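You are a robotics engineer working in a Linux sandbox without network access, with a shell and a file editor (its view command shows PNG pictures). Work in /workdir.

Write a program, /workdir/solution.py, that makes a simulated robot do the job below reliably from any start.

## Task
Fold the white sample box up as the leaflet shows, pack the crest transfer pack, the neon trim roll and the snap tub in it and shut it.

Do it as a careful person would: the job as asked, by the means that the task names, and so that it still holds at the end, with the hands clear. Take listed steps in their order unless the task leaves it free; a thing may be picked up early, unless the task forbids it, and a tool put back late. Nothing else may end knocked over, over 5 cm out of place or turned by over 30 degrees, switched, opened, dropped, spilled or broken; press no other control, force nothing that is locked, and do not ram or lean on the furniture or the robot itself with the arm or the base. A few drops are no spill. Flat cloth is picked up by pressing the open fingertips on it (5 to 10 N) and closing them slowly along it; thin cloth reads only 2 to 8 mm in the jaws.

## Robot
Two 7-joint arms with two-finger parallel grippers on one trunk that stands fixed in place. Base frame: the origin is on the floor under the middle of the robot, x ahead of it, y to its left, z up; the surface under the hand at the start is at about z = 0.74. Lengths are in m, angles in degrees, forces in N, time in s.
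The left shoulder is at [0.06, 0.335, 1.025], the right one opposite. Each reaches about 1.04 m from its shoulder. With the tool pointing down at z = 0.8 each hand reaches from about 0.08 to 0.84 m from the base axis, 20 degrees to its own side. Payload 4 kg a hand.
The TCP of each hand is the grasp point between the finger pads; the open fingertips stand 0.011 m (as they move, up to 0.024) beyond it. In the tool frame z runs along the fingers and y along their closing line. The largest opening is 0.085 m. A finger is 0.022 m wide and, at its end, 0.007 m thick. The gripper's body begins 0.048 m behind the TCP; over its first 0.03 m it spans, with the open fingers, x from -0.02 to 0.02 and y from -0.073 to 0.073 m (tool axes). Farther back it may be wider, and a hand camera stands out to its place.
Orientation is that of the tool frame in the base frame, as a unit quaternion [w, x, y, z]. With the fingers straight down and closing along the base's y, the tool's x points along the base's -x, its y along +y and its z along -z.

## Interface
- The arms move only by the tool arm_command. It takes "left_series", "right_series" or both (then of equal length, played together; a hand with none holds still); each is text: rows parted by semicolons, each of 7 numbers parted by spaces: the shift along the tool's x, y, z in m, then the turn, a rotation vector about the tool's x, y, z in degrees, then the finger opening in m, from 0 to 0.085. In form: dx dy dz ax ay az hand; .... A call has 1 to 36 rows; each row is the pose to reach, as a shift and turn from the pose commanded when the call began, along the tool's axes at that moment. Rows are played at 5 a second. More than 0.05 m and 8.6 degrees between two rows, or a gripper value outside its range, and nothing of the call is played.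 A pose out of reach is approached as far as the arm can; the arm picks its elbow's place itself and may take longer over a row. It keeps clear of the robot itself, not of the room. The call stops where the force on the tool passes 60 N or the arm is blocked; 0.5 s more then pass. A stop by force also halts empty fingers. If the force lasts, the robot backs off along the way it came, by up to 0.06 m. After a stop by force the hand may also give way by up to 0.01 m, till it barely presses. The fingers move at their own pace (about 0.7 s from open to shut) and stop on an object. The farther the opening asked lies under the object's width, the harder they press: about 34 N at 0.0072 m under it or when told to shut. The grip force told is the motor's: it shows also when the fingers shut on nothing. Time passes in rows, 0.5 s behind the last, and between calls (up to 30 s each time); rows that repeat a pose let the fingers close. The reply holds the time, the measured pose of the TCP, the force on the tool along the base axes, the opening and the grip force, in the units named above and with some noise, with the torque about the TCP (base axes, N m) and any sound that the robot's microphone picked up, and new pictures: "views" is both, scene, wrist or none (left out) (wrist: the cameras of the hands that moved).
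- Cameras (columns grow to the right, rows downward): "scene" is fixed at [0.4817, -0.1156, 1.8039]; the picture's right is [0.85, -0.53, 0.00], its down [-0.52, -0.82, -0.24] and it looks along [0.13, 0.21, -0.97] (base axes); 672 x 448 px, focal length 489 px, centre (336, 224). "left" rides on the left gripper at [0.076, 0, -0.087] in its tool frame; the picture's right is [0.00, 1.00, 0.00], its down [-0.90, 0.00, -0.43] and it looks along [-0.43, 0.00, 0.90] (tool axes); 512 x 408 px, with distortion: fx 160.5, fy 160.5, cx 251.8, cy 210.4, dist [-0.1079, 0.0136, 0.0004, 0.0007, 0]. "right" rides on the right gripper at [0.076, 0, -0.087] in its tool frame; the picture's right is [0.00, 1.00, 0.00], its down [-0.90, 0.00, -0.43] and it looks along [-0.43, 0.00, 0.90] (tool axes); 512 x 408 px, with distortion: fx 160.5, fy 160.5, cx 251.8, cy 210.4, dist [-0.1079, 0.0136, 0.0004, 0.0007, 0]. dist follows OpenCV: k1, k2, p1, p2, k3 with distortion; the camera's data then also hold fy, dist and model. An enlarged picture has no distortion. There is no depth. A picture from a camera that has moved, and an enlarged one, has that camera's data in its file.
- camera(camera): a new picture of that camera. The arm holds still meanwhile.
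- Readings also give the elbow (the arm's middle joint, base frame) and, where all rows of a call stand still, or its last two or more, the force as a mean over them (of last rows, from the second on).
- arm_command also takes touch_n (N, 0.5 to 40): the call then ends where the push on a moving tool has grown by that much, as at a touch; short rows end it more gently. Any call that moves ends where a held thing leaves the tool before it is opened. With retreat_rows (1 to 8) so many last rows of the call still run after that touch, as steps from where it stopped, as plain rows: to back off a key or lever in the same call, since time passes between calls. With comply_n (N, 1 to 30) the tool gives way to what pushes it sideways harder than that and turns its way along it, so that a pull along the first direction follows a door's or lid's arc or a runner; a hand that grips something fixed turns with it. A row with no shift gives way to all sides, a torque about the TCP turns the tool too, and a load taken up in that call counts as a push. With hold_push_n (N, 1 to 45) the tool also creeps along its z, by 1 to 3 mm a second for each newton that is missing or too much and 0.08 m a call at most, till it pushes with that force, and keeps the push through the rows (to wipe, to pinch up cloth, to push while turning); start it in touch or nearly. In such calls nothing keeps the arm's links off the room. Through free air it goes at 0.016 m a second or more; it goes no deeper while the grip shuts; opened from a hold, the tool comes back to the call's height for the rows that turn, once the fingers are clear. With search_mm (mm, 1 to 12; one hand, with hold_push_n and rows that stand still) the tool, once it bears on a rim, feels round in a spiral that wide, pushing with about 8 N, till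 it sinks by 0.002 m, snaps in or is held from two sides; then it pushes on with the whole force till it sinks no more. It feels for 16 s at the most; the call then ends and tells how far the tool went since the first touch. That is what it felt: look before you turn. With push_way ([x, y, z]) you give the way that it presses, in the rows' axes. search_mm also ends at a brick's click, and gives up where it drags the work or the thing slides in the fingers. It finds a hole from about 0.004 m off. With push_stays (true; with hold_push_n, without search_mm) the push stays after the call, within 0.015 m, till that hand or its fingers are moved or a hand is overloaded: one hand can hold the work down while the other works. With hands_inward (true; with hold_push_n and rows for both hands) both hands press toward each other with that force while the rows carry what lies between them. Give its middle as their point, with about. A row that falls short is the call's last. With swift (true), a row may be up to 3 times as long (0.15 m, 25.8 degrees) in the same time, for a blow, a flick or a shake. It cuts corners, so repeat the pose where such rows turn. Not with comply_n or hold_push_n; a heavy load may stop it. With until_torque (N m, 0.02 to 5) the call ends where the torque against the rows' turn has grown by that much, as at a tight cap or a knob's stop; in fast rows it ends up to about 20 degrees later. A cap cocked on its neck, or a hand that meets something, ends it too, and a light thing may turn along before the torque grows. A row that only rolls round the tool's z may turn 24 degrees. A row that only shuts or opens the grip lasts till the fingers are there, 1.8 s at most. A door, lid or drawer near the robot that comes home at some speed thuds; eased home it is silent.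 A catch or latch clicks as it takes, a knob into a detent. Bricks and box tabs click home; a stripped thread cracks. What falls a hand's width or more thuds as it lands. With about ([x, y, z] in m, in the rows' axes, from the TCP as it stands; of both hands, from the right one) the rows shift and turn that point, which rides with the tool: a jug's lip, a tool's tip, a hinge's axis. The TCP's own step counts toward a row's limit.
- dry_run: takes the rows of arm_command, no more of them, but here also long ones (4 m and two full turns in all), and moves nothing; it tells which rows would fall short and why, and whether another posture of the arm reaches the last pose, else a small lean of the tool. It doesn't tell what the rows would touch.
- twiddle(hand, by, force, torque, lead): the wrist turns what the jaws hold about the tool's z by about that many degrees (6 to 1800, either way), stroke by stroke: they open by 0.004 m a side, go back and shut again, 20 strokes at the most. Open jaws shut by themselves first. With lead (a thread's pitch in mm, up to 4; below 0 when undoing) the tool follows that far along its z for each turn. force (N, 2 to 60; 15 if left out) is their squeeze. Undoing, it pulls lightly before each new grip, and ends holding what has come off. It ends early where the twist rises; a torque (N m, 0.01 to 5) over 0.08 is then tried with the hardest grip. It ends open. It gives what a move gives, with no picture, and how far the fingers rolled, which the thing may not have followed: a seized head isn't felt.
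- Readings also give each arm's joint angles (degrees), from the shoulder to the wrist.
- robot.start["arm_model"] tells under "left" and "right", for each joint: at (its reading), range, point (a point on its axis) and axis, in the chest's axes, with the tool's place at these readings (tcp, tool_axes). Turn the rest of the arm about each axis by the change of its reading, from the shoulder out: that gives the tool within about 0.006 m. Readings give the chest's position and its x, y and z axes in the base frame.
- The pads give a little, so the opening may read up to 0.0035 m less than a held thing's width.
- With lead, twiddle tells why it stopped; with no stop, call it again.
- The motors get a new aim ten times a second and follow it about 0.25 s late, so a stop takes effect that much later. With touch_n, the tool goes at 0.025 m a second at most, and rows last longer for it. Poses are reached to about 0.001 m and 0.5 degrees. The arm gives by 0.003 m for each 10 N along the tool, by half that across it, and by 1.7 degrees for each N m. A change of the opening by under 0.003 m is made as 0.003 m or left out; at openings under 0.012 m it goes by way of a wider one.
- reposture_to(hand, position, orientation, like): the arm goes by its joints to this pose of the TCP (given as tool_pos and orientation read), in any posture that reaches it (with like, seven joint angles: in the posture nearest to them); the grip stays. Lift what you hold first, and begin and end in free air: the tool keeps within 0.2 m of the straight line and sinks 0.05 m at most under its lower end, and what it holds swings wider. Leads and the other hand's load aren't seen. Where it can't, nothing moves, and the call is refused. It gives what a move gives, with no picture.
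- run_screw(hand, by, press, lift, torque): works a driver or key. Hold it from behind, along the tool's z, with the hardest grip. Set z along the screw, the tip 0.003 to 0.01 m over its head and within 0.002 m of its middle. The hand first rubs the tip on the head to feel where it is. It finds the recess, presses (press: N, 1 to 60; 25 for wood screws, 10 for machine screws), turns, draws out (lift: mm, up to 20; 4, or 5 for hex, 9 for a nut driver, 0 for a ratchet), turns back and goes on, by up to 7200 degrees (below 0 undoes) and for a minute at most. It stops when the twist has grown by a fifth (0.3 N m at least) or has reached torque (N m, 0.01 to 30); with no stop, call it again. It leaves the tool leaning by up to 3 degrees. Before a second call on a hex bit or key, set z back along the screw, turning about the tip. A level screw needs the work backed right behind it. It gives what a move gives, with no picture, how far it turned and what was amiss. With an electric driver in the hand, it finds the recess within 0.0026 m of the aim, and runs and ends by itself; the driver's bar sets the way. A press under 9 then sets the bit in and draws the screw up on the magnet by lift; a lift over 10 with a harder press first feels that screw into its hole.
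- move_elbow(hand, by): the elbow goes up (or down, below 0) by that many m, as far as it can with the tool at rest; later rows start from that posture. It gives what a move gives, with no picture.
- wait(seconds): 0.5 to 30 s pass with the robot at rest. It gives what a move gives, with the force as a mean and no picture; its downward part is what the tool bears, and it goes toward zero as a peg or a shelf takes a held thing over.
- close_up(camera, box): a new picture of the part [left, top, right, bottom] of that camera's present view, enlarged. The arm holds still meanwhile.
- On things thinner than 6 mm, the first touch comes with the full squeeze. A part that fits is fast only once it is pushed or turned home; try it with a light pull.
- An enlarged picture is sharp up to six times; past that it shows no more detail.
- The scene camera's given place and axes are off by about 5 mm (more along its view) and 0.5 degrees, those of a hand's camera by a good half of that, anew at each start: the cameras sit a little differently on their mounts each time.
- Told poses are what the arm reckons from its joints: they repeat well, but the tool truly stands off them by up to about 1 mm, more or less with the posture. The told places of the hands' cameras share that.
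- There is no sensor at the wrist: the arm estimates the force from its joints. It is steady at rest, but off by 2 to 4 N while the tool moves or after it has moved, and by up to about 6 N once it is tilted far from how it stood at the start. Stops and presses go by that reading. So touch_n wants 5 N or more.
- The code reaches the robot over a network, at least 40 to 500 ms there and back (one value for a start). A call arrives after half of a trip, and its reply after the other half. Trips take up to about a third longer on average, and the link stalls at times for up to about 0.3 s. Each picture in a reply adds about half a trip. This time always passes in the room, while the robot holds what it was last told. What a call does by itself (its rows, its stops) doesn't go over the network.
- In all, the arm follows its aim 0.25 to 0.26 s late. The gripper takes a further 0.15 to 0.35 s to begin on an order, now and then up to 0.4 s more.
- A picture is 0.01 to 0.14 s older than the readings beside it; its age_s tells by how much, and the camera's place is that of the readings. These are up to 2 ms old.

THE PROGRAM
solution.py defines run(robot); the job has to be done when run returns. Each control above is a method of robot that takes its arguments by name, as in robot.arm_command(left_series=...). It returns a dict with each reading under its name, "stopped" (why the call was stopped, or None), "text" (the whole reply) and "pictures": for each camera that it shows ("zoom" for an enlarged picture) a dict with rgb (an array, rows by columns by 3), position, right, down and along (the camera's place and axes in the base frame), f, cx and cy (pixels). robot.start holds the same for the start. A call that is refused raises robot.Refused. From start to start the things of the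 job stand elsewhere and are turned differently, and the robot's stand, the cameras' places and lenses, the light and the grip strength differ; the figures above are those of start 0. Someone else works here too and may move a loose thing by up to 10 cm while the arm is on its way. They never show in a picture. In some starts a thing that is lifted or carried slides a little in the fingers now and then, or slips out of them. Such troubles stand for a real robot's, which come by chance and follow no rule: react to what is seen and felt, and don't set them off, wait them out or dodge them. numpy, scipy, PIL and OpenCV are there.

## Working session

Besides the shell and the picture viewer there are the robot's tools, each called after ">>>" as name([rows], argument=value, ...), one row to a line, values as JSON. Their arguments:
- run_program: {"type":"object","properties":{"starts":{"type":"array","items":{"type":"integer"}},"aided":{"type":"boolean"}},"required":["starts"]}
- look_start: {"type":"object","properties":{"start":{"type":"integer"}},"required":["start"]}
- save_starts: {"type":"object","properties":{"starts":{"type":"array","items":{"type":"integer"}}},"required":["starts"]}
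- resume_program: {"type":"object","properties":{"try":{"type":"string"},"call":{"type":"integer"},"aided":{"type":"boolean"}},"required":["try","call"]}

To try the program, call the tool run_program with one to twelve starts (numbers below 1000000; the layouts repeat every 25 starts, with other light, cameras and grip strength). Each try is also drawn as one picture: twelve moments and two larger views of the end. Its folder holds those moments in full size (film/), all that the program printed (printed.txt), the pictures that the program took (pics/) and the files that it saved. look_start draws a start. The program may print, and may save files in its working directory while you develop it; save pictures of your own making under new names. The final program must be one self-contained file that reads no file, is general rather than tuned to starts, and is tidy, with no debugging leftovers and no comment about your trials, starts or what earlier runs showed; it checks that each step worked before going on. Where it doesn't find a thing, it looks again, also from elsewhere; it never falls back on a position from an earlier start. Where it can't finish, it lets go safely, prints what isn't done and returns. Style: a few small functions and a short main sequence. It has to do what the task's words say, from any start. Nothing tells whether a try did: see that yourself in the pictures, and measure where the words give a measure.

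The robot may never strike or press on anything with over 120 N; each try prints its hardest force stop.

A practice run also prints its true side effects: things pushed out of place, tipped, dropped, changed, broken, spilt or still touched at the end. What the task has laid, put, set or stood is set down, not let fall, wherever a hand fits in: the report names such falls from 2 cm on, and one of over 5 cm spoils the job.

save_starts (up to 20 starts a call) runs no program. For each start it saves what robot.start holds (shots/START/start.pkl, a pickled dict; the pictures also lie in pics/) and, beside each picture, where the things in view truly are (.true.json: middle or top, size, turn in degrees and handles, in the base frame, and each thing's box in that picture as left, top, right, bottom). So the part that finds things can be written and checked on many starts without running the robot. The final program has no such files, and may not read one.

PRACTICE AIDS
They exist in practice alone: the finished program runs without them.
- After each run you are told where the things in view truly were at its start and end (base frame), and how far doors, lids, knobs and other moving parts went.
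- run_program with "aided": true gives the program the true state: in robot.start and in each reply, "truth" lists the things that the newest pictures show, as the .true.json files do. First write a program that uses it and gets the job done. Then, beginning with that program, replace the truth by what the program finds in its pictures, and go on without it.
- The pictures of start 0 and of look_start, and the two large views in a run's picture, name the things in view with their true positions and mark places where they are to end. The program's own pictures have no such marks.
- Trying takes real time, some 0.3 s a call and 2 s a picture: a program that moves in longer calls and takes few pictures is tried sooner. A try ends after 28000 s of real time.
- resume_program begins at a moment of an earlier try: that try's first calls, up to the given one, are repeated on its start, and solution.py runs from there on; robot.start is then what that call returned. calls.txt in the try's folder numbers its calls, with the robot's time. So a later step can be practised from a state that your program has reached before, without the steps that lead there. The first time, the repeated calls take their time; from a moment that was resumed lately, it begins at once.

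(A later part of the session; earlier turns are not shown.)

```bash
cd /workdir && sed -n 880,1330p solution.py
```

```text
    return leaning(v, height, 20, across=-6.5)


def astride(angle, up=0, back=0):
    """One finger backs the back wall while the other bears on the lid, tipped forward by that angle."""
    offset = 1.5 + np.array([-1.5, 9.5, 0]) @ way(angle)
    lean = 180 - angle - np.degrees(np.arccos(offset / 85))
    return leaning(83.1 + back, 40 + up, lean, 85, across=42.5)


def pull_lid_up(cell, hand):
    """Lifts the lid by its flap, far enough for a finger to get under it."""
    def at(share, opening, up=22):
        lean = 25 - 62 * share
        v, height, _ = 81.6 * U + 1.5 * V + 48 * way(50 * share) + 153 * way(64 * share) + up * way(90 - lean)
        return leaning(v, height, lean, opening, gap=3)
    cell.move(hand, [at(0, 40, 90), at(0, 40)] + [at(0, 0)] * 5)
    if cell.arms.measured(hand).w > 1:
        cell.move(hand, [at(k, 0) for k in np.linspace(0, 1, 13)[1:]] + [at(1, 0)] * 15)
        cell.move(hand, [at(k, 0) for k in (0.9, 0.8, 0.7, 0.6, 0.5)] + [at(0.5, 40)] * 5 + [at(0.5, 40, 80)])
    else:
        cell.move(hand, [at(0, 40)] * 5 + [at(0, 40, 90)])


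def stand_lid(cell, hand, start):
    """Gets behind the lid and pushes it upright."""
    cell.move(hand, [leaning(365, 150, 30), behind_lid(start, 45), behind_lid(start, 5)])
    cell.move(hand, [behind_lid(a) for a in np.arange(start, 95, 4.8)] + [on_lid(10)])


def raise_lid(cell):
    box, hand = cell.box, cell.box.lid_hand
    for _ in range(3):
        cell.inspect(box.front_hand, -20)
        hold_tray(cell)
        pull_lid_up(cell, hand)
        stand_lid(cell, hand, 12)
        cell.arms.wait(2)
        cell.move(hand, [behind_lid(a) for a in range(90, 30, -10)] + [leaning(365, 150, 30)])
        unhold(cell, box.front_hand)
        box.angles['lid'] = 4
        if cell.inspect(box.front_hand, -10, 'back wall', 170) > 30:
            return
    raise Failed('the lid does not come up')


def crease_lid(cell):
    """Stands the back wall up and bends the lid forward on it."""
    box = cell.box
    start = cell.inspect(box.front_hand, -10, 'back wall', 170) - 2
    hold_tray(cell)
    stand_lid(cell, box.lid_hand, start)
    cell.move(box.lid_hand, [on_lid(a) for a in (20, 30, 45, 55, 63, 63, 50, 35, 20, 10)], step=15)


def tuck_flap(cell):
    """One hand brings the lid down while the other pushes the flap in behind the front wall."""
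    front, back = cell.box.front_hand, cell.box.lid_hand

    def pusher(v, height):
        return leaning(v, height, -42, across=6.5)
    cell.move(back, [astride(45, 70, 70)] * 4 + [astride(35, -12, 50), astride(35, -12, 28)], step=20)
    cell.move(back, [astride(35, -9, 15), astride(38, -5, 5), astride(45, -3, 1), astride(63)], step=6)
    cell.move(front, [leaning(-79, 56, -58, across=-6.5), leaning(-115, 58, -58, across=-6.5), pusher(-112, 100)])
    cell.move(back, [astride(68)], step=10)
    cell.move(front, [pusher(*p) for p in ((-93, 90), (-83, 82), (-73, 77), (-65, 76))], step=4)
    for angle, v, height in ((72, -65, 68), (76, -65, 64), (79, -66, 64), (81, -68, 64)):
        cell.move_both([pusher(v, height)], [astride(angle)], step=4)
    cell.move(front, [pusher(-85, 64), leaning(-170, 110, -42)])
    cell.move(back, [astride(a) for a in (84, 86, 88, 90, 90)], step=5)
    cell.arms.wait(8)
    cell.move(back, [astride(90, 0, 3), astride(90, 30, 8), astride(90, 120, 40)], step=15)


# ---------------------------------------------------------------- the three things

Grasp = namedtuple('Grasp', 'hand R lean width spare')
GRIP_HEIGHT = 7
SQUEEZE = 7      # how far the opening asked lies under a thing's width
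OVER_THINGS, OVER_WALLS = 36, 63
ROUND_THE_LID = [(155, 340, 0), (152, 95, 0), (118, 55, 0)]


def nearer_hand(point):
    return 'left' if point[1] > 0 else 'right'


def lean_back(facing, lean):
    return turn(way(facing + 90), -lean) @ upright(facing)


def survey(cell, hand, x, y):
    """Looks over one side of the table and notes the things seen there."""
    cell.travel(hand, tip((x, np.sign(SHOULDER[hand][1]) * y, TABLE + 240), lean_back(0, 25)))
    view = cell.view(hand)
    for thing in THINGS:
        place = thing not in cell.packed and find_thing(view, thing, thing in cell.fallen)
        if place:
            cell.places[thing] = place
    return view


def search(cell, thing):
    """Looks for a thing from several places, first on the side where it was."""
    last = cell.places.pop(thing, None)
    first = nearer_hand(last.p) if last else 'left'
    for hand in sorted(SHOULDER, key=lambda h: h != first):
        for x, y in ((600, 300), (680, 420), (540, 130), (700, 150)):
            survey(cell, hand, x, y)
            if thing in cell.places:
                return cell.stand_by(hand)
        cell.stand_by(hand)
    raise Failed(f'the {thing.name} is not to be seen')


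def finger_room(cell, thing, grasp):
    """How far the open fingers keep from the other things and from the walls of the box."""
    across = np.outer((-1, 1), grasp.width / 2 + np.linspace(0, grasp.spare / 2 + 12, 7)).ravel()
    points = cell.places[thing].p + grid((-11, 0, 11), across, [0]) @ grasp.R.T
    u, v, _ = abs(cell.box.local(points)).T
    gaps = [outside(other, at.yaw, points - at.p) for other, at in cell.places.items() if other != thing]
    return np.min([abs(np.maximum(u - 87, v - 78)) - 3, *gaps])


def plan_grasp(cell, thing):
    """Where the fingers have room: across the narrow side and upright if the arm reaches, else leaning back.

    A thing that has to be turned up again is held along the line that it is to turn about.
    """
    place = cell.places[thing]
    hand = nearer_hand(place.p)
    out = outward(hand, place.p)
    ways, leans = [(place.yaw, thing.width), (place.yaw + 90, thing.length)], range(0, 36, 5)
    if place.tilt == 180:
        ways, leans = [(heading(out) + 89 * np.sign(place.p[1]), thing.width)], [-28, *leans]
    elif place.tilt == 90:
        ways = ways[1:]
    elif is_round(thing):
        ways = [(heading(out) + angle, thing.width) for angle in sorted(range(-75, 90, 15), key=abs)]
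    grasps = []
    for facing, width in ways:
        facing = heading(out) + wrap(facing - heading(out), 180)
        reached = [a for a in leans if np.linalg.norm(out - WRIST * way(a)[1] * way(facing)) < REACH]
        grasps += [Grasp(hand, lean_back(facing, a), a, width, spare) for a in reached[:1] for spare in (28, 12)]
    if not grasps:
        raise Failed(f'the {thing.name} is out of reach')
    return max(grasps, key=lambda grasp: min(finger_room(cell, thing, grasp), 8))


def jaws(grasp, point, height, spare):
    """The fingers round a thing that stands at the point, lifted by `height`, `spare` wider than it."""
    low = GRIP_HEIGHT + 11 * abs(np.sin(np.radians(grasp.lean)))
    return tip(point + (low + height) * Z, grasp.R, min(85, grasp.width + spare), gap=grasp.width)


def close_in(cell, thing):
    """Brings a hand over a thing and looks again, until the thing is where the hand expects it."""
    for _ in range(6):
        if thing not in cell.places:
            search(cell, thing)
        place = cell.places[thing]
        grasp = plan_grasp(cell, thing)
        hover = jaws(grasp, place.p, 52, 28)
        if np.linalg.norm(hover.p - cell.arms.aim[grasp.hand].p) < 60:
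            cell.arms.move({grasp.hand: [hover] * 3})
        else:
            for other in set(SHOULDER) - {grasp.hand}:
                if np.linalg.norm(hover.p - cell.arms.aim[other].p) < 200:
                    cell.stand_by(other)
            cell.travel(grasp.hand, hover)
        seen = find_thing(cell.view(grasp.hand), thing, thing in cell.fallen)
        if seen is None:
            search(cell, thing)
            continue
        cell.places[thing] = seen
        turned = abs(wrap(seen.yaw - place.yaw, 180)) + abs(seen.tilt - place.tilt)
        if np.linalg.norm(seen.p - place.p) < 3 and turned < 3.5:
            return grasp
    raise Failed(f'the {thing.name} does not keep still')


def holding(cell, hand):
    return cell.arms.reading[hand + '_grip_force'] > 5


def pick(cell, thing):
    """Takes hold of a thing. Returns the grasp, or None with the hand open above the place."""
    grasp = close_in(cell, thing)
    hand, point = grasp.hand, cell.places[thing].p
    descent = [jaws(grasp, point, height, grasp.spare) for height in (52, 52, 52, 0)]
    if finger_room(cell, thing, grasp) > 0 and not cell.arms.move({hand: descent}, touch_n=8):
        cell.arms.move({hand: [jaws(grasp, point, 0, -SQUEEZE)] * 6})
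        if holding(cell, hand):
            return grasp
    let_go(cell, hand, grasp.width + grasp.spare)
    return None


def let_go(cell, hand, opening):
    here = cell.arms.aim[hand]._replace(w=min(85, opening))
    cell.arms.move({hand: [here] * 5 + [shifted(here, 60 * Z)]}, step=20)


def deliver(cell, thing, grasp, route, R, height):
    """Carries the held thing along the route at that height and sets it down at its end."""
    hand, start, end = grasp.hand, cell.places[thing].p, route[-1]
    turned = grasp._replace(R=R)
    path = [jaws(grasp, start, height, -SQUEEZE)]
    path += [jaws(turned, point, height + TABLE - point[2], -SQUEEZE) for point in route]
    path += [jaws(turned, end, 17, -SQUEEZE)]
    arrived = not cell.arms.move({hand: path}, step=30, carrying=True) and holding(cell, hand)
    if holding(cell, hand):
        above = cell.arms.aim[hand]
        down = shifted(above, (jaws(turned, end, -1, 0).p - above.p) * Z)
        cell.arms.move({hand: [down]}, step=3, carrying=True, touch_n=6)
    let_go(cell, hand, grasp.width + 7)
    cell.places[thing] = Place(cell.arms.aim[hand].p * (1, 1, 0) + TABLE * Z, heading(cell.arms.aim[hand].R[:, 0]))
    if not arrived:
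        cell.fallen.add(thing)
    return arrived


def in_box(box, place):
    return np.all(abs(box.local(place.p)) < 66)


def in_the_way(box, thing, point):
    """Whether a thing stands where the blank will lie or the hands will work."""
    u, v, _ = box.local(point)
    radius = thing.width / 2 if thing.width == thing.length else np.hypot(thing.width, thing.length) / 2
    return any(abs(u) < half + radius and low - radius < v < high + radius
               for half, low, high in ((185, -150, 290), (95, -235, 375), (25, -275, 0)))


def parking_place(cell, thing, boxes):
    """The nearest free place within easy reach."""
    here = cell.places[thing].p
    others = [place.p for other, place in cell.places.items() if other != thing]
    spots = [np.array([x, y, TABLE]) for x in np.arange(cell.table_edge + 100, 740, 15) for y in range(-470, 471, 15)]
    spots = [p for p in spots if np.linalg.norm(outward(nearer_hand(here), p)) < REACH - 25
             and not any(in_the_way(box, thing, p) for box in boxes)
             and all(np.linalg.norm(p - other) > 105 for other in others)]
    if not spots:
        raise Failed(f'there is no room to put the {thing.name} aside')
    return min(spots, key=lambda p: np.linalg.norm(p - here))


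def park(cell, thing, grasp, boxes):
    """Sets the held thing down at a free place.

    One that has toppled is tipped back by a quarter turn there or, if its top faces the robot,
    turned round for that.
    """
    place, R = cell.places[thing], grasp.R
    if place.tilt and grasp.lean <= 0:
        R = upright(-135) if thing.low and R[:, 0] @ posture(place) @ Z < 0 else lean_back(0, 50)
    height = OVER_WALLS if thing in cell.fallen else OVER_THINGS
    deliver(cell, thing, grasp, [parking_place(cell, thing, boxes)], R, height)


def clear_space(cell, goal):
    """Puts aside whatever stands where the box is to be folded."""
    for thing in THINGS:
        for _ in range(8):
            if thing not in cell.places:
                search(cell, thing)
            if not in_the_way(goal, thing, cell.places[thing].p):
                break
            grasp = pick(cell, thing)
            if grasp:
                park(cell, thing, grasp, [cell.box, goal])
                cell.stand_by(close_in(cell, thing).hand)
        else:
            raise Failed(f'the {thing.name} could not be put aside')


def is_packed(box, thing, place):
    u, v, _ = box.local(place.p)
    return np.hypot(u - thing.spot[0], v - thing.spot[1]) < 14


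def pack(cell, thing):
    """A thing that cannot go into the box as it is held is first put where it can be taken better."""
    box = cell.box
    for _ in range(12):
        grasp = pick(cell, thing)
        if grasp and (grasp.lean or grasp.width != thing.width or cell.places[thing].tilt):
            park(cell, thing, grasp, [box])
        elif grasp:
            v = box.local(cell.places[thing].p)[1]
            route = [point for point in ROUND_THE_LID if point[1] < v] + [(*thing.spot, 3)]
            R = box.world(tip(Z, upright(-90))).R
            arrived = deliver(cell, thing, grasp, box.point(route), R, OVER_WALLS)
            seen = find_thing(cell.view(grasp.hand), thing, fallen=not arrived, floor=3)
            cell.places[thing] = seen or cell.places[thing]
            cell.stand_by(grasp.hand)
            if arrived and seen and is_packed(box, thing, seen):
                return cell.packed.add(thing)
            cell.inspect(box.front_hand, -10, height=170)
            cell.stand_by(box.front_hand)
    if not in_box(box, cell.places[thing]):
        raise Failed(f'the {thing.name} could not be packed')


# ---------------------------------------------------------------- the whole job

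def survey_table(cell):
    for hand, shoulder in SHOULDER.items():
        cell.arms.reposture(hand, Pose(np.array([500, 0.9 * shoulder[1], TABLE + 260]), upright(), 85))
    for x, y in ((600, 240), (540, 150), (680, 150)):
        views = [survey(cell, hand, x, y) for hand in SHOULDER]
        cell.box, cell.table_edge = find_blank(views), find_table_edge(views)
        if cell.box:
            return withdraw(cell)
    raise Failed('the flat box is not to be seen')


def calibrate(cell, hand, v):
    """Looks at the blank with the hand turned three ways, to learn how its camera sits."""
    for _ in range(3):
        point = cell.box.point((0, v, 150))
        point[0] = min(point[0], 620)
        views, origins = [], []
        for facing in (-90, 0, 90):
            cell.arms.move({hand: [tip(point, upright(facing))] * 4})
            views.append(cell.view(hand))
            observe_box(cell.box, views[-1], [])
            origins.append(cell.box.origin)
        if np.ptp(origins, axis=0).max() < 15 and fit_box(cell.box, views, PANELS, mount_too=True) > 150:
            cell.mounts[hand] = views[0].mount
            return cell.stand_by(hand)
    raise Failed(f'the {hand} camera does not show the flat box clearly')


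def calibrate_cameras(cell):
    calibrate(cell, cell.box.front_hand, -40)
    calibrate(cell, cell.box.lid_hand, 130)


def folding_place(cell):
    """Square to the table's edge, the near side overhanging, where the fewest things are in the way."""
    sign = cell.box.sign
    boxes = [Box((cell.table_edge + 95, -sign * y), 0, sign) for y in (55, 65, 45, 75, 35, 80, 30)]
    return min(boxes, key=lambda box: sum(in_the_way(box, thing, at.p) for thing, at in cell.places.items()))


def drag_blank(cell, goal):
    """The hands press on two corners of the blank and pull it along; it lags, so they go a little too far."""
    box = cell.box

    def finger(hand, share, height):
        spot, depth = ((78, -80, 3), 10) if hand == box.front_hand else ((74, 275, 3), 6)
        out = outward(hand, box.point(spot))
        lean = np.degrees(np.arcsin(np.clip((np.linalg.norm(out) - REACH) / WRIST, 0.35, 0.6)))
        at = Box(box.origin + share * (goal.origin - box.origin), box.yaw * (1 - share), box.sign)
        pose = tip(at.point(spot) + height * Z, lean_back(heading(out), lean), spot=(-11, 0, 0))
        return pose if height else pressed(hand, pose, depth)

    def follow(stages, step=45):
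        cell.arms.move({hand: [finger(hand, *stage) for stage in stages] for hand in SHOULDER}, step)
    for hand in SHOULDER:
        cell.travel(hand, finger(hand, 0, 107))
    follow([(0, 9)])
    follow([(0, 0)] * 2, step=6)
    follow([(share, 0) for share in np.linspace(0, 1.25, 7)[1:]], step=15)
    follow([(1.25, 7), (1.25, 107)])
    box.origin, box.yaw = goal.origin, goal.yaw


def place_blank(cell):
    goal = folding_place(cell)
    clear_space(cell, goal)
    for _ in range(8):
        cell.inspect(cell.box.front_hand, -60)
        du, dv, _ = cell.box.origin - goal.origin
        if abs(du) < 6 and abs(dv) < 10 and abs(cell.box.yaw) < 2.5:
            return cell.stand_by(cell.box.front_hand)
        drag_blank(cell, goal)
    raise Failed('the blank could not be brought within reach')


def pack_all(cell):
    withdraw(cell)
    for thing in THINGS:
        pack(cell, thing)


def lid_is_shut(cell):
    """Seen from behind, a lid that stands ajar hides more of the table than the front wall does."""
    box = cell.box
    above = cell.look_down(box.front_hand, -80, 170)
    cell.stand_by(box.front_hand)
    cell.move(box.lid_hand, [tip((-55, 240, 110), upright(0, 25))] * 4)
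    return abs(front_outline(box, above) - front_outline(box, cell.view(box.lid_hand))) < 15


def shut_lid(cell):
    box = cell.box
    crease_lid(cell)
    for _ in range(3):
        tuck_flap(cell)
        cell.arms.wait(5)
        if lid_is_shut(cell):
            return
        cell.stand_by(box.lid_hand)
        box.angles.update({'back wall': 52, 'lid': 52})
        cell.inspect(box.front_hand, -30, height=170)
        hold_tray(cell)
    raise Failed('the lid does not stay shut')


def withdraw(cell):
    for hand in SHOULDER:
        cell.stand_by(hand)


def give_up(cell):
    release(cell)
    if cell.box:
        withdraw(cell)


STEPS = {survey_table: 'find the box',
         calibrate_cameras: 'measure the cameras',
         place_blank: 'bring the blank within reach',
         fold_sides: 'fold the sides up',
         fold_ears: 'turn the ears in',
         lock_front_wall: 'roll the front wall over and lock it',
         fold_lid_edges: 'fold the wings and the flap',
         raise_lid: 'raise the lid',
         pack_all: 'pack the three things',
         shut_lid: 'shut the lid',
         withdraw: 'take the hands away'}


def run(robot):
    cell = Cell(robot)
    for index, step in enumerate(STEPS):
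        try:
            step(cell)
        except (Failed, robot.Refused) as trouble:
            print(f"Stopped: {trouble}. Not done: {'; '.join(list(STEPS.values())[index:])}.")
            with suppress(Failed, robot.Refused):
                give_up(cell)
            return
    print('The box is folded, packed and shut.')
```

>>> run_program(starts=[20,21,22,23,24,63,65,66,67,69], aided=false)

```text
start 20: the program ran to its end; ended at 619 s after 240 calls; force stops 0; side effects: none; picture: runs/087_start20/film.png
truly, at the start (base frame, m): white sample box middle [0.615, -0.127, 0.741], turned 29.0 degrees; crest transfer pack middle [0.666, 0.467, 0.751], turned 169.0 degrees; white sample box inside top [0.614, -0.125, 0.743], turned 29.0 degrees; neon trim roll middle [0.685, -0.43, 0.752], turned -124.0 degrees; snap tub middle [0.782, -0.342, 0.755], turned 78.0 degrees; white sample box left front ear middle [0.571, -0.275, 0.741], turned to -0.0 degrees (shut 90.0, open 0.0); white sample box lid flap middle [0.466, 0.137, 0.741], turned to 0.0 degrees (shut 90.0, open 0.0); white sample box left side middle [0.518, -0.181, 0.741], turned to 0.0 degrees (shut 90.0, open 0.0); white sample box right lid wing middle [0.599, 0.105, 0.741], turned to 0.0 degrees (shut 90.0, open 0.0); white sample box wall top middle [0.68, -0.243, 0.741], turned to -0.0 degrees (shut 90.0, open 0.0); white sample box inner wall middle [0.693, -0.266, 0.741], turned to -0.0 degrees (shut 90.0, open 0.0); white sample box front wall middle [0.667, -0.219, 0.741], turned to -0.0 degrees (shut 90.0, open 0.0); white sample box lid middle [0.513, 0.053, 0.741], turned to -0.0 degrees (shut 90.0, open 0.0); white sample box left lid wing middle [0.424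, 0.006, 0.741], turned to 0.0 degrees (shut 90.0, open 0.0); white sample box right back ear middle [0.659, 0.019, 0.741], turned to 0.0 degrees (shut 90.0, open 0.0); white sample box back wall middle [0.563, -0.035, 0.741], turned to -0.0 degrees (shut 90.0, open 0.0)
truly, at the end (base frame, m): white sample box middle [0.558, -0.06, 0.741], turned 2.0 degrees; white sample box wall top middle [0.56, -0.138, 0.789], turned to 91.3 degrees (shut 90.0, open 0.0); white sample box front wall middle [0.561, -0.141, 0.766], turned to 89.4 degrees (shut 90.0, open 0.0); white sample box inner wall middle [0.56, -0.134, 0.766], turned to 87.9 degrees (shut 90.0, open 0.0); white sample box lid flap middle [0.56, -0.13, 0.771], turned to 87.4 degrees (shut 90.0, open 0.0); white sample box lid middle [0.557, -0.052, 0.79], turned to 92.1 degrees (shut 90.0, open 0.0); white sample box right lid wing middle [0.639, -0.053, 0.772], turned to 92.2 degrees (shut 90.0, open 0.0); white sample box left lid wing middle [0.476, -0.059, 0.772], turned to 92.6 degrees (shut 90.0, open 0.0); white sample box right side middle [0.644, -0.056, 0.766], turned to 89.4 degrees (shut 90.0, open 0.0); white sample box left side middle [0.471, -0.063, 0.766], turned to 89.4 degrees (shut 90.0, open 0.0); white sample box back wall middle [0.555, 0.023, 0.766], turned to 87.3 degrees (shut 90.0, open 0.0); white sample box right back ear middle [0.614, 0.021, 0.766], turned to 89.4 degrees (shut 90.0, open 0.0)
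truly, parts that move: white sample box left front ear turns from 90 (shut) to 0 (open) degrees: -0 at the start, -27.9 to 155.7 on the way, 89.6 at the end; white sample box lid flap turns from 90 (shut) to 0 (open) degrees: 0 at the start, 0 to 101.4 on the way, 87.4 at the end; white sample box left side turns from 90 (shut) to 0 (open) degrees: 0 at the start, -0.1 to 146.7 on the way, 89.4 at the end; white sample box right lid wing turns from 90 (shut) to 0 (open) degrees: 0 at the start, 0 to 156.6 on the way, 92.2 at the end; white sample box wall top turns from 90 (shut) to 0 (open) degrees: -0 at the start, -0 to 97.6 on the way, 91.3 at the end; white sample box inner wall turns from 90 (shut) to 0 (open) degrees: -0 at the start, -0 to 107.8 on the way, 87.9 at the end; white sample box front wall turns from 90 (shut) to 0 (open) degrees: -0 at the start, -0 to 90.6 on the way, 89.4 at the end; white sample box lid turns from 90 (shut) to 0 (open) degrees: -0 at the start, -0.1 to 92.1 on the way, 92.1 at the end
The box is folded, packed and shut.

start 21: the program ran to its end; ended at 634 s after 249 calls; force stops 0; side effects: none; picture: runs/087_start21/film.png
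truly, at the start (base frame, m): white sample box middle [0.621, -0.089, 0.741], turned 12.0 degrees; crest transfer pack middle [0.572, 0.426, 0.751], turned -164.0 degrees; white sample box inside top [0.621, -0.087, 0.743], turned 12.0 degrees; neon trim roll middle [0.772, -0.32, 0.752], turned -149.0 degrees; snap tub middle [0.582, -0.321, 0.755], turned 71.0 degrees; white sample box left lid wing middle [0.48, 0.095, 0.741], turned to 0.0 degrees (shut 90.0, open 0.0); white sample box lid flap middle [0.559, 0.207, 0.741], turned to 0.0 degrees (shut 90.0, open 0.0); white sample box lid middle [0.579, 0.113, 0.741], turned to 0.0 degrees (shut 90.0, open 0.0); white sample box left front ear middle [0.535, -0.217, 0.741], turned to -0.0 degrees (shut 90.0, open 0.0); white sample box left back ear middle [0.492, -0.009, 0.741], turned to 0.0 degrees (shut 90.0, open 0.0); white sample box inner wall middle [0.654, -0.246, 0.741], turned to 0.0 degrees (shut 90.0, open 0.0); white sample box wall top middle [0.649, -0.219, 0.741], turned to -0.0 degrees (shut 90.0, open 0.0); white sample box back wall middle [0.6, 0.014, 0.741], turned to -0.0 degrees (shut 90.0, open 0.0); white sample box front wall middle [0.643, -0.193, 0.741], turned to -0.0 degrees (shut 90.0, open 0.0); white sample box right lid wing middle [0.677, 0.136, 0.741], turned to 0.0 degrees (shut 90.0, open 0.0); white sample box left side middle [0.513, -0.112, 0.741], turned to 0.0 degrees (shut 90.0, open 0.0)
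truly, at the end (base frame, m): white sample box middle [0.553, -0.054, 0.741], turned 0.0 degrees; white sample box wall top middle [0.553, -0.132, 0.789], turned to 91.0 degrees (shut 90.0, open 0.0); white sample box front wall middle [0.553, -0.136, 0.766], turned to 89.4 degrees (shut 90.0, open 0.0); white sample box lid flap middle [0.553, -0.124, 0.773], turned to 87.8 degrees (shut 90.0, open 0.0); white sample box inner wall middle [0.553, -0.129, 0.766], turned to 88.1 degrees (shut 90.0, open 0.0); white sample box lid middle [0.553, -0.047, 0.791], turned to 91.6 degrees (shut 90.0, open 0.0); white sample box right lid wing middle [0.635, -0.05, 0.773], turned to 91.3 degrees (shut 90.0, open 0.0); white sample box left lid wing middle [0.472, -0.05, 0.773], turned to 92.2 degrees (shut 90.0, open 0.0); white sample box right side middle [0.64, -0.054, 0.766], turned to 89.4 degrees (shut 90.0, open 0.0); white sample box left side middle [0.467, -0.053, 0.766], turned to 89.4 degrees (shut 90.0, open 0.0); white sample box back wall middle [0.554, 0.029, 0.766], turned to 87.3 degrees (shut 90.0, open 0.0); white sample box right back ear middle [0.613, 0.024, 0.766], turned to 89.4 degrees (shut 90.0, open 0.0)
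truly, parts that move: white sample box left lid wing turns from 90 (shut) to 0 (open) degrees: 0 at the start, 0 to 156.3 on the way, 92.2 at the end; white sample box lid flap turns from 90 (shut) to 0 (open) degrees: 0 at the start, 0 to 100 on the way, 87.8 at the end; white sample box lid turns from 90 (shut) to 0 (open) degrees: 0 at the start, -0.3 to 91.6 on the way, 91.6 at the end; white sample box left front ear turns from 90 (shut) to 0 (open) degrees: -0 at the start, -25.6 to 150.2 on the way, 89.6 at the end; white sample box left back ear turns from 90 (shut) to 0 (open) degrees: 0 at the start, -25.6 to 151.4 on the way, 89.4 at the end; white sample box inner wall turns from 90 (shut) to 0 (open) degrees: 0 at the start, -0.3 to 110.8 on the way, 88.1 at the end; white sample box wall top turns from 90 (shut) to 0 (open) degrees: -0 at the start, -0.5 to 97.2 on the way, 91 at the end; white sample box back wall turns from 90 (shut) to 0 (open) degrees: -0 at the start, -0.2 to 90.5 on the way, 87.3 at the end
The box is folded, packed and shut.

start 22: the program ran to its end; ended at 672 s after 241 calls; force stops 0; side effects: none; picture: runs/087_start22/film.png
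truly, at the start (base frame, m): white sample box middle [0.604, -0.111, 0.741], turned 9.0 degrees; crest transfer pack middle [0.714, 0.233, 0.751], turned 178.0 degrees; white sample box inside top [0.604, -0.109, 0.743], turned 9.0 degrees; neon trim roll middle [0.695, -0.444, 0.752], turned 97.0 degrees; snap tub middle [0.622, -0.346, 0.755], turned -170.0 degrees; white sample box left lid wing middle [0.473, 0.081, 0.741], turned to 0.0 degrees (shut 90.0, open 0.0); white sample box left back ear middle [0.479, -0.023, 0.741], turned to 0.0 degrees (shut 90.0, open 0.0); white sample box left front ear middle [0.511, -0.234, 0.741], turned to -0.0 degrees (shut 90.0, open 0.0); white sample box lid middle [0.573, 0.093, 0.741], turned to 0.0 degrees (shut 90.0, open 0.0); white sample box back wall middle [0.588, -0.006, 0.741], turned to -0.0 degrees (shut 90.0, open 0.0); white sample box left side middle [0.494, -0.127, 0.741], turned to 0.0 degrees (shut 90.0, open 0.0); white sample box lid flap middle [0.559, 0.188, 0.741], turned to 0.0 degrees (shut 90.0, open 0.0); white sample box inner wall middle [0.628, -0.269, 0.741], turned to 0.0 degrees (shut 90.0, open 0.0); white sample box wall top middle [0.624, -0.243, 0.741], turned to -0.0 degrees (shut 90.0, open 0.0); white sample box front wall middle [0.62, -0.215, 0.741], turned to -0.0 degrees (shut 90.0, open 0.0); white sample box right lid wing middle [0.672, 0.111, 0.741], turned to 0.0 degrees (shut 90.0, open 0.0)
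truly, at the end (base frame, m): white sample box middle [0.559, -0.056, 0.741], turned 2.0 degrees; white sample box wall top middle [0.562, -0.135, 0.789], turned to 92.1 degrees (shut 90.0, open 0.0); white sample box front wall middle [0.562, -0.138, 0.766], turned to 89.4 degrees (shut 90.0, open 0.0); white sample box lid flap middle [0.561, -0.127, 0.773], turned to 87.8 degrees (shut 90.0, open 0.0); white sample box inner wall middle [0.561, -0.131, 0.766], turned to 87.0 degrees (shut 90.0, open 0.0); white sample box lid middle [0.559, -0.049, 0.791], turned to 91.6 degrees (shut 90.0, open 0.0); white sample box right lid wing middle [0.64, -0.05, 0.773], turned to 90.9 degrees (shut 90.0, open 0.0); white sample box right side middle [0.646, -0.053, 0.766], turned to 89.4 degrees (shut 90.0, open 0.0); white sample box left side middle [0.472, -0.059, 0.766], turned to 89.4 degrees (shut 90.0, open 0.0); white sample box back wall middle [0.556, 0.026, 0.766], turned to 87.3 degrees (shut 90.0, open 0.0); white sample box right back ear middle [0.616, 0.024, 0.766], turned to 89.4 degrees (shut 90.0, open 0.0); leaflet middle [0.89, -0.118, 0.873], turned -106.0 degrees
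truly, parts that move: white sample box left lid wing turns from 90 (shut) to 0 (open) degrees: 0 at the start, 0 to 155.2 on the way, 91.6 at the end; white sample box left back ear turns from 90 (shut) to 0 (open) degrees: 0 at the start, -27.9 to 151.1 on the way, 89.4 at the end; white sample box left front ear turns from 90 (shut) to 0 (open) degrees: -0 at the start, -27.9 to 155 on the way, 89.6 at the end; white sample box lid turns from 90 (shut) to 0 (open) degrees: 0 at the start, 0 to 91.6 on the way, 91.6 at the end; white sample box back wall turns from 90 (shut) to 0 (open) degrees: -0 at the start, -0.1 to 90.5 on the way, 87.3 at the end; white sample box left side turns from 90 (shut) to 0 (open) degrees: 0 at the start, -0.2 to 146.7 on the way, 89.4 at the end; white sample box lid flap turns from 90 (shut) to 0 (open) degrees: 0 at the start, 0 to 100.7 on the way, 87.8 at the end; white sample box inner wall turns from 90 (shut) to 0 (open) degrees: 0 at the start, -1.2 to 108.7 on the way, 87 at the end
The box is folded, packed and shut.

start 23: the program ran to its end; ended at 482 s after 292 calls; force stops 0; side effects: none; picture: runs/087_start23/film.png
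truly, at the start (base frame, m): white sample box middle [0.669, 0.103, 0.741], turned 168.0 degrees; crest transfer pack middle [0.631, 0.351, 0.751], turned 95.0 degrees; white sample box inside top [0.668, 0.102, 0.743], turned 168.0 degrees; neon trim roll middle [0.688, -0.285, 0.752], turned -2.0 degrees; snap tub middle [0.796, -0.301, 0.755], turned 169.0 degrees; white sample box lid flap middle [0.607, -0.193, 0.741], turned to 0.0 degrees (shut 90.0, open 0.0); white sample box right lid wing middle [0.528, -0.081, 0.741], turned to 0.0 degrees (shut 90.0, open 0.0); white sample box right side middle [0.56, 0.126, 0.741], turned to 0.0 degrees (shut 90.0, open 0.0); white sample box right front ear middle [0.582, 0.231, 0.741], turned to -0.0 degrees (shut 90.0, open 0.0); white sample box lid middle [0.627, -0.099, 0.741], turned to 0.0 degrees (shut 90.0, open 0.0); white sample box right back ear middle [0.539, 0.023, 0.741], turned to 0.0 degrees (shut 90.0, open 0.0); white sample box front wall middle [0.69, 0.207, 0.741], turned to -0.0 degrees (shut 90.0, open 0.0); white sample box wall top middle [0.696, 0.234, 0.741], turned to -0.0 degrees (shut 90.0, open 0.0); white sample box left lid wing middle [0.724, -0.122, 0.741], turned to 0.0 degrees (shut 90.0, open 0.0); white sample box inner wall middle [0.701, 0.26, 0.741], turned to 0.0 degrees (shut 90.0, open 0.0); white sample box back wall middle [0.647, 0.0, 0.741], turned to -0.0 degrees (shut 90.0, open 0.0)
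truly, at the end (base frame, m): white sample box middle [0.604, 0.033, 0.742], turned 179.0 degrees; crest transfer pack middle [0.631, 0.351, 0.751], turned 95.0 degrees; white sample box inside top [0.603, 0.031, 0.743], turned 179.0 degrees; neon trim roll middle [0.717, -0.379, 0.752], turned -10.0 degrees; snap tub middle [0.796, -0.301, 0.755], turned 169.0 degrees; white sample box lid flap middle [0.601, -0.269, 0.742], turned to 0.0 degrees (shut 90.0, open 0.0); white sample box inner wall middle [0.605, 0.193, 0.742], turned to 0.0 degrees (shut 90.0, open 0.0); white sample box wall top middle [0.605, 0.166, 0.742], turned to -0.0 degrees (shut 90.0, open 0.0); white sample box front wall middle [0.605, 0.139, 0.742], turned to 0.0 degrees (shut 90.0, open 0.0); white sample box lid middle [0.602, -0.174, 0.741], turned to 0.0 degrees (shut 90.0, open 0.0); white sample box left lid wing middle [0.702, -0.178, 0.742], turned to 0.0 degrees (shut 90.0, open 0.0); white sample box right lid wing middle [0.501, -0.176, 0.742], turned to 0.0 degrees (shut 90.0, open 0.0); white sample box right front ear middle [0.494, 0.141, 0.742], turned to 0.0 degrees (shut 90.0, open 0.0); white sample box left front ear middle [0.715, 0.139, 0.742], turned to 0.0 degrees (shut 90.0, open 0.0); white sample box back wall middle [0.602, -0.073, 0.741], turned to -0.0 degrees (shut 90.0, open 0.0); white sample box left back ear middle [0.713, -0.074, 0.742], turned to 0.1 degrees (shut 90.0, open 0.0)
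truly, parts that move: white sample box lid flap turns from 90 (shut) to 0 (open) degrees: 0 at the start, 0 to 0 on the way, 0 at the end; white sample box right lid wing turns from 90 (shut) to 0 (open) degrees: 0 at the start, 0 to 0 on the way, 0 at the end; white sample box right side turns from 90 (shut) to 0 (open) degrees: 0 at the start, 0 to 0 on the way, 0 at the end; white sample box right front ear turns from 90 (shut) to 0 (open) degrees: -0 at the start, -0 to -0 on the way, 0 at the end; white sample box lid turns from 90 (shut) to 0 (open) degrees: 0 at the start, 0 to 0 on the way, 0 at the end; white sample box right back ear turns from 90 (shut) to 0 (open) degrees: 0 at the start, 0 to 0 on the way, 0 at the end; white sample box front wall turns from 90 (shut) to 0 (open) degrees: -0 at the start, -0 to -0 on the way, 0 at the end; white sample box wall top turns from 90 (shut) to 0 (open) degrees: -0 at the start, -0 to -0 on the way, -0 at the end
Stopped: the far side does not stay up. Not done: fold the sides up; turn the ears in; roll the front wall over and lock it; fold the wings and the flap; raise the lid; pack the three things; shut the lid; take the hands away.

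start 24: the program ran to its end; ended at 713 s after 295 calls; force stops 0; side effects: none; picture: runs/087_start24/film.png
truly, at the start (base frame, m): white sample box middle [0.656, 0.124, 0.741], turned 163.0 degrees; crest transfer pack middle [0.697, 0.401, 0.751], turned 117.0 degrees; white sample box inside top [0.655, 0.122, 0.743], turned 163.0 degrees; neon trim roll middle [0.817, -0.173, 0.752], turned -142.0 degrees; snap tub middle [0.675, -0.317, 0.755], turned -67.0 degrees; white sample box right side middle [0.55, 0.157, 0.741], turned to 0.0 degrees (shut 90.0, open 0.0); white sample box right front ear middle [0.581, 0.259, 0.741], turned to -0.0 degrees (shut 90.0, open 0.0); white sample box lid flap middle [0.567, -0.165, 0.741], turned to 0.0 degrees (shut 90.0, open 0.0); white sample box right back ear middle [0.519, 0.056, 0.741], turned to 0.0 degrees (shut 90.0, open 0.0); white sample box front wall middle [0.687, 0.225, 0.741], turned to -0.0 degrees (shut 90.0, open 0.0); white sample box right lid wing middle [0.498, -0.046, 0.741], turned to 0.0 degrees (shut 90.0, open 0.0); white sample box lid middle [0.595, -0.073, 0.741], turned to 0.0 degrees (shut 90.0, open 0.0); white sample box wall top middle [0.695, 0.251, 0.741], turned to -0.0 degrees (shut 90.0, open 0.0); white sample box inner wall middle [0.703, 0.277, 0.741], turned to 0.0 degrees (shut 90.0, open 0.0); white sample box left lid wing middle [0.69, -0.106, 0.741], turned to 0.0 degrees (shut 90.0, open 0.0); white sample box back wall middle [0.624, 0.023, 0.741], turned to -0.0 degrees (shut 90.0, open 0.0)
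truly, at the end (base frame, m): white sample box middle [0.6, 0.053, 0.741], turned -178.0 degrees; white sample box inside top [0.6, 0.051, 0.743], turned -178.0 degrees; white sample box wall top middle [0.597, 0.132, 0.79], turned to 87.4 degrees (shut 90.0, open 0.0); white sample box front wall middle [0.597, 0.135, 0.766], turned to 89.4 degrees (shut 90.0, open 0.0); white sample box lid flap middle [0.598, 0.123, 0.774], turned to 88.0 degrees (shut 90.0, open 0.0); white sample box inner wall middle [0.598, 0.128, 0.766], turned to 91.7 degrees (shut 90.0, open 0.0); white sample box lid middle [0.6, 0.046, 0.791], turned to 91.4 degrees (shut 90.0, open 0.0); white sample box left lid wing middle [0.682, 0.052, 0.773], turned to 89.6 degrees (shut 90.0, open 0.0); white sample box right lid wing middle [0.518, 0.047, 0.773], turned to 91.4 degrees (shut 90.0, open 0.0); white sample box left side middle [0.686, 0.055, 0.766], turned to 89.1 degrees (shut 90.0, open 0.0); white sample box right side middle [0.513, 0.051, 0.766], turned to 89.1 degrees (shut 90.0, open 0.0); white sample box back wall middle [0.602, -0.03, 0.766], turned to 87.2 degrees (shut 90.0, open 0.0)
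truly, parts that move: white sample box right side turns from 90 (shut) to 0 (open) degrees: 0 at the start, -0.4 to 143.2 on the way, 89.1 at the end; white sample box right front ear turns from 90 (shut) to 0 (open) degrees: -0 at the start, -19.8 to 154.5 on the way, 89.6 at the end; white sample box lid flap turns from 90 (shut) to 0 (open) degrees: 0 at the start, 0 to 104.9 on the way, 88 at the end; white sample box right back ear turns from 90 (shut) to 0 (open) degrees: 0 at the start, -19.8 to 151.4 on the way, 89.4 at the end; white sample box front wall turns from 90 (shut) to 0 (open) degrees: -0 at the start, -0 to 91 on the way, 89.4 at the end; white sample box right lid wing turns from 90 (shut) to 0 (open) degrees: 0 at the start, 0 to 155.2 on the way, 91.4 at the end; white sample box lid turns from 90 (shut) to 0 (open) degrees: 0 at the start, -0.1 to 91.4 on the way, 91.4 at the end; white sample box wall top turns from 90 (shut) to 0 (open) degrees: -0 at the start, -0 to 91.5 on the way, 87.4 at the end
The box is folded, packed and shut.

start 63: the program ran to its end; ended at 670 s after 253 calls; force stops 0; side effects: none; picture: runs/087_start63/film.png
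truly, at the start (base frame, m): white sample box middle [0.614, -0.073, 0.741], turned 20.0 degrees; crest transfer pack middle [0.612, 0.337, 0.751], turned 166.0 degrees; white sample box inside top [0.614, -0.071, 0.743], turned 20.0 degrees; neon trim roll middle [0.753, -0.322, 0.752], turned 47.0 degrees; snap tub middle [0.895, -0.268, 0.755], turned -104.0 degrees; white sample box lid flap middle [0.51, 0.211, 0.741], turned to 0.0 degrees (shut 90.0, open 0.0); white sample box lid middle [0.543, 0.121, 0.741], turned to -0.0 degrees (shut 90.0, open 0.0); white sample box left lid wing middle [0.448, 0.089, 0.741], turned to 0.0 degrees (shut 90.0, open 0.0); white sample box right lid wing middle [0.636, 0.158, 0.741], turned to 0.0 degrees (shut 90.0, open 0.0); white sample box back wall middle [0.578, 0.026, 0.741], turned to -0.0 degrees (shut 90.0, open 0.0); white sample box left back ear middle [0.474, -0.012, 0.741], turned to 0.0 degrees (shut 90.0, open 0.0); white sample box right back ear middle [0.682, 0.064, 0.741], turned to 0.0 degrees (shut 90.0, open 0.0); white sample box left front ear middle [0.548, -0.212, 0.741], turned to -0.0 degrees (shut 90.0, open 0.0); white sample box left side middle [0.511, -0.111, 0.741], turned to 0.0 degrees (shut 90.0, open 0.0); white sample box right side middle [0.718, -0.035, 0.741], turned to 0.0 degrees (shut 90.0, open 0.0); white sample box inner wall middle [0.67, -0.223, 0.741], turned to 0.0 degrees (shut 90.0, open 0.0)
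truly, at the end (base frame, m): white sample box middle [0.556, -0.064, 0.741], turned -1.0 degrees; white sample box inside top [0.556, -0.063, 0.743], turned -1.0 degrees; white sample box wall top middle [0.555, -0.143, 0.79], turned to 90.2 degrees (shut 90.0, open 0.0); white sample box front wall middle [0.555, -0.146, 0.766], turned to 89.4 degrees (shut 90.0, open 0.0); white sample box lid flap middle [0.555, -0.135, 0.771], turned to 87.2 degrees (shut 90.0, open 0.0); white sample box lid middle [0.556, -0.057, 0.79], turned to 92.3 degrees (shut 90.0, open 0.0); white sample box right lid wing middle [0.638, -0.061, 0.771], turned to 90.7 degrees (shut 90.0, open 0.0); white sample box right side middle [0.643, -0.065, 0.766], turned to 89.2 degrees (shut 90.0, open 0.0); white sample box left side middle [0.469, -0.063, 0.766], turned to 89.2 degrees (shut 90.0, open 0.0); white sample box back wall middle [0.557, 0.018, 0.766], turned to 87.3 degrees (shut 90.0, open 0.0); white sample box right back ear middle [0.617, 0.013, 0.766], turned to 89.4 degrees (shut 90.0, open 0.0)
truly, parts that move: white sample box lid flap turns from 90 (shut) to 0 (open) degrees: 0 at the start, 0 to 99.9 on the way, 87.2 at the end; white sample box lid turns from 90 (shut) to 0 (open) degrees: -0 at the start, -0 to 92.3 on the way, 92.3 at the end; white sample box left lid wing turns from 90 (shut) to 0 (open) degrees: 0 at the start, 0 to 154.5 on the way, 91 at the end; white sample box right lid wing turns from 90 (shut) to 0 (open) degrees: 0 at the start, 0 to 154 on the way, 90.7 at the end; white sample box back wall turns from 90 (shut) to 0 (open) degrees: -0 at the start, -0.2 to 90.5 on the way, 87.3 at the end; white sample box left back ear turns from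 90 (shut) to 0 (open) degrees: 0 at the start, -27.9 to 151.7 on the way, 89.4 at the end; white sample box right back ear turns from 90 (shut) to 0 (open) degrees: 0 at the start, -25.1 to 149.2 on the way, 89.4 at the end; white sample box left front ear turns from 90 (shut) to 0 (open) degrees: -0 at the start, -27.9 to 153.1 on the way, 89.6 at the end
The box is folded, packed and shut.

start 65: the program ran to its end; ended at 644 s after 260 calls; force stops 0; side effects: none; picture: runs/087_start65/film.png
truly, at the start (base frame, m): white sample box middle [0.634, -0.111, 0.741], turned 31.0 degrees; crest transfer pack middle [0.607, 0.28, 0.751], turned -124.0 degrees; white sample box inside top [0.633, -0.109, 0.743], turned 31.0 degrees; neon trim roll middle [0.532, -0.331, 0.752], turned 18.0 degrees; snap tub middle [0.818, -0.237, 0.755], turned 179.0 degrees; white sample box left front ear middle [0.593, -0.259, 0.741], turned to -0.0 degrees (shut 90.0, open 0.0); white sample box left side middle [0.538, -0.167, 0.741], turned to 0.0 degrees (shut 90.0, open 0.0); white sample box lid flap middle [0.48, 0.15, 0.741], turned to 0.0 degrees (shut 90.0, open 0.0); white sample box inner wall middle [0.715, -0.249, 0.741], turned to 0.0 degrees (shut 90.0, open 0.0); white sample box wall top middle [0.701, -0.225, 0.741], turned to -0.0 degrees (shut 90.0, open 0.0); white sample box front wall middle [0.687, -0.202, 0.741], turned to -0.0 degrees (shut 90.0, open 0.0); white sample box lid middle [0.529, 0.067, 0.741], turned to -0.0 degrees (shut 90.0, open 0.0); white sample box left lid wing middle [0.441, 0.019, 0.741], turned to 0.0 degrees (shut 90.0, open 0.0); white sample box right lid wing middle [0.614, 0.121, 0.741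], turned to 0.0 degrees (shut 90.0, open 0.0); white sample box left back ear middle [0.485, -0.076, 0.741], turned to 0.0 degrees (shut 90.0, open 0.0); white sample box back wall middle [0.58, -0.02, 0.741], turned to -0.0 degrees (shut 90.0, open 0.0)
truly, at the end (base frame, m): white sample box wall top middle [0.554, -0.137, 0.79], turned to 90.1 degrees (shut 90.0, open 0.0); white sample box front wall middle [0.554, -0.14, 0.766], turned to 89.4 degrees (shut 90.0, open 0.0); white sample box lid flap middle [0.554, -0.128, 0.773], turned to 87.8 degrees (shut 90.0, open 0.0); white sample box inner wall middle [0.554, -0.133, 0.766], turned to 89.1 degrees (shut 90.0, open 0.0); white sample box lid middle [0.553, -0.051, 0.791], turned to 91.6 degrees (shut 90.0, open 0.0); white sample box right lid wing middle [0.635, -0.054, 0.773], turned to 90.2 degrees (shut 90.0, open 0.0); white sample box left lid wing middle [0.472, -0.055, 0.773], turned to 91.8 degrees (shut 90.0, open 0.0); white sample box right side middle [0.64, -0.058, 0.766], turned to 89.2 degrees (shut 90.0, open 0.0); white sample box left side middle [0.466, -0.059, 0.766], turned to 89.2 degrees (shut 90.0, open 0.0); white sample box back wall middle [0.552, 0.025, 0.766], turned to 87.3 degrees (shut 90.0, open 0.0); white sample box right back ear middle [0.612, 0.021, 0.766], turned to 89.4 degrees (shut 90.0, open 0.0)
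truly, parts that move: white sample box left front ear turns from 90 (shut) to 0 (open) degrees: -0 at the start, -27.9 to 153.3 on the way, 89.6 at the end; white sample box left side turns from 90 (shut) to 0 (open) degrees: 0 at the start, -0.2 to 146.6 on the way, 89.2 at the end; white sample box lid flap turns from 90 (shut) to 0 (open) degrees: 0 at the start, 0 to 101 on the way, 87.8 at the end; white sample box inner wall turns from 90 (shut) to 0 (open) degrees: 0 at the start, 0 to 109.2 on the way, 89.1 at the end; white sample box wall top turns from 90 (shut) to 0 (open) degrees: -0 at the start, -0 to 97.4 on the way, 90.1 at the end; white sample box front wall turns from 90 (shut) to 0 (open) degrees: -0 at the start, -0 to 90.6 on the way, 89.4 at the end; white sample box lid turns from 90 (shut) to 0 (open) degrees: -0 at the start, -0 to 91.6 on the way, 91.6 at the end; white sample box left lid wing turns from 90 (shut) to 0 (open) degrees: 0 at the start, -0.1 to 156 on the way, 91.8 at the end
The box is folded, packed and shut.

start 66: the program ran to its end; ended at 721 s after 244 calls; force stops 0; side effects: none; picture: runs/087_start66/film.png
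truly, at the start (base frame, m): white sample box middle [0.677, 0.063, 0.741], turned 20.0 degrees; crest transfer pack middle [0.581, 0.467, 0.751], turned -159.0 degrees; white sample box inside top [0.677, 0.065, 0.743], turned 20.0 degrees; neon trim roll middle [0.728, -0.232, 0.752], turned -121.0 degrees; snap tub middle [0.625, -0.235, 0.755], turned 105.0 degrees; white sample box left lid wing middle [0.512, 0.226, 0.741], turned to 0.0 degrees (shut 90.0, open 0.0); white sample box left back ear middle [0.538, 0.125, 0.741], turned to 0.0 degrees (shut 90.0, open 0.0); white sample box lid middle [0.607, 0.257, 0.741], turned to 0.0 degrees (shut 90.0, open 0.0); white sample box lid flap middle [0.575, 0.348, 0.741], turned to 0.0 degrees (shut 90.0, open 0.0); white sample box back wall middle [0.641, 0.163, 0.741], turned to -0.0 degrees (shut 90.0, open 0.0); white sample box right lid wing middle [0.701, 0.294, 0.741], turned to 0.0 degrees (shut 90.0, open 0.0); white sample box left side middle [0.573, 0.026, 0.741], turned to 0.0 degrees (shut 90.0, open 0.0); white sample box left front ear middle [0.61, -0.075, 0.741], turned to -0.0 degrees (shut 90.0, open 0.0); white sample box right back ear middle [0.745, 0.2, 0.741], turned to 0.0 degrees (shut 90.0, open 0.0)
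truly, at the end (base frame, m): white sample box middle [0.56, -0.057, 0.741], turned 1.0 degrees; white sample box inside top [0.56, -0.056, 0.743], turned 1.0 degrees; white sample box wall top middle [0.561, -0.136, 0.79], turned to 90.2 degrees (shut 90.0, open 0.0); white sample box front wall middle [0.561, -0.139, 0.766], turned to 89.4 degrees (shut 90.0, open 0.0); white sample box lid flap middle [0.561, -0.127, 0.772], turned to 87.6 degrees (shut 90.0, open 0.0); white sample box inner wall middle [0.561, -0.132, 0.766], turned to 89.0 degrees (shut 90.0, open 0.0); white sample box lid middle [0.56, -0.05, 0.791], turned to 91.9 degrees (shut 90.0, open 0.0); white sample box right lid wing middle [0.641, -0.052, 0.772], turned to 90.8 degrees (shut 90.0, open 0.0); white sample box right side middle [0.647, -0.056, 0.766], turned to 89.2 degrees (shut 90.0, open 0.0); white sample box left side middle [0.473, -0.058, 0.766], turned to 89.2 degrees (shut 90.0, open 0.0); white sample box back wall middle [0.559, 0.025, 0.766], turned to 87.3 degrees (shut 90.0, open 0.0); white sample box right back ear middle [0.619, 0.022, 0.766], turned to 89.4 degrees (shut 90.0, open 0.0)
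truly, parts that move: white sample box left lid wing turns from 90 (shut) to 0 (open) degrees: 0 at the start, 0 to 156.1 on the way, 92.1 at the end; white sample box left back ear turns from 90 (shut) to 0 (open) degrees: 0 at the start, -27.9 to 150.9 on the way, 89.4 at the end; white sample box lid turns from 90 (shut) to 0 (open) degrees: 0 at the start, -0.1 to 91.9 on the way, 91.9 at the end; white sample box lid flap turns from 90 (shut) to 0 (open) degrees: 0 at the start, 0 to 102.9 on the way, 87.6 at the end; white sample box back wall turns from 90 (shut) to 0 (open) degrees: -0 at the start, -0.1 to 90.5 on the way, 87.3 at the end; white sample box right lid wing turns from 90 (shut) to 0 (open) degrees: 0 at the start, 0 to 153.8 on the way, 90.8 at the end; white sample box left side turns from 90 (shut) to 0 (open) degrees: 0 at the start, -0.1 to 146.6 on the way, 89.2 at the end; white sample box left front ear turns from 90 (shut) to 0 (open) degrees: -0 at the start, -27.9 to 156.6 on the way, 89.6 at the end
The box is folded, packed and shut.

start 67: the program ran to its end; ended at 660 s after 250 calls; force stops 0; side effects: none; picture: runs/087_start67/film.png
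truly, at the start (base frame, m): white sample box middle [0.664, -0.024, 0.741], turned -2.0 degrees; crest transfer pack middle [0.772, 0.417, 0.751], turned -149.0 degrees; white sample box inside top [0.664, -0.023, 0.743], turned -2.0 degrees; neon trim roll middle [0.628, -0.294, 0.752], turned -126.0 degrees; snap tub middle [0.737, -0.297, 0.755], turned -7.0 degrees; white sample box left lid wing middle [0.571, 0.188, 0.741], turned to 0.0 degrees (shut 90.0, open 0.0); white sample box left back ear middle [0.557, 0.085, 0.741], turned to 0.0 degrees (shut 90.0, open 0.0); white sample box left front ear middle [0.55, -0.128, 0.741], turned to -0.0 degrees (shut 90.0, open 0.0); white sample box lid middle [0.671, 0.182, 0.741], turned to 0.0 degrees (shut 90.0, open 0.0); white sample box inner wall middle [0.658, -0.184, 0.741], turned to 0.0 degrees (shut 90.0, open 0.0); white sample box lid flap middle [0.674, 0.278, 0.741], turned to 0.0 degrees (shut 90.0, open 0.0); white sample box wall top middle [0.659, -0.157, 0.741], turned to -0.0 degrees (shut 90.0, open 0.0); white sample box back wall middle [0.668, 0.081, 0.741], turned to -0.0 degrees (shut 90.0, open 0.0); white sample box front wall middle [0.66, -0.13, 0.741], turned to -0.0 degrees (shut 90.0, open 0.0); white sample box left side middle [0.553, -0.021, 0.741], turned to 0.0 degrees (shut 90.0, open 0.0); white sample box right lid wing middle [0.772, 0.181, 0.741], turned to 0.0 degrees (shut 90.0, open 0.0)
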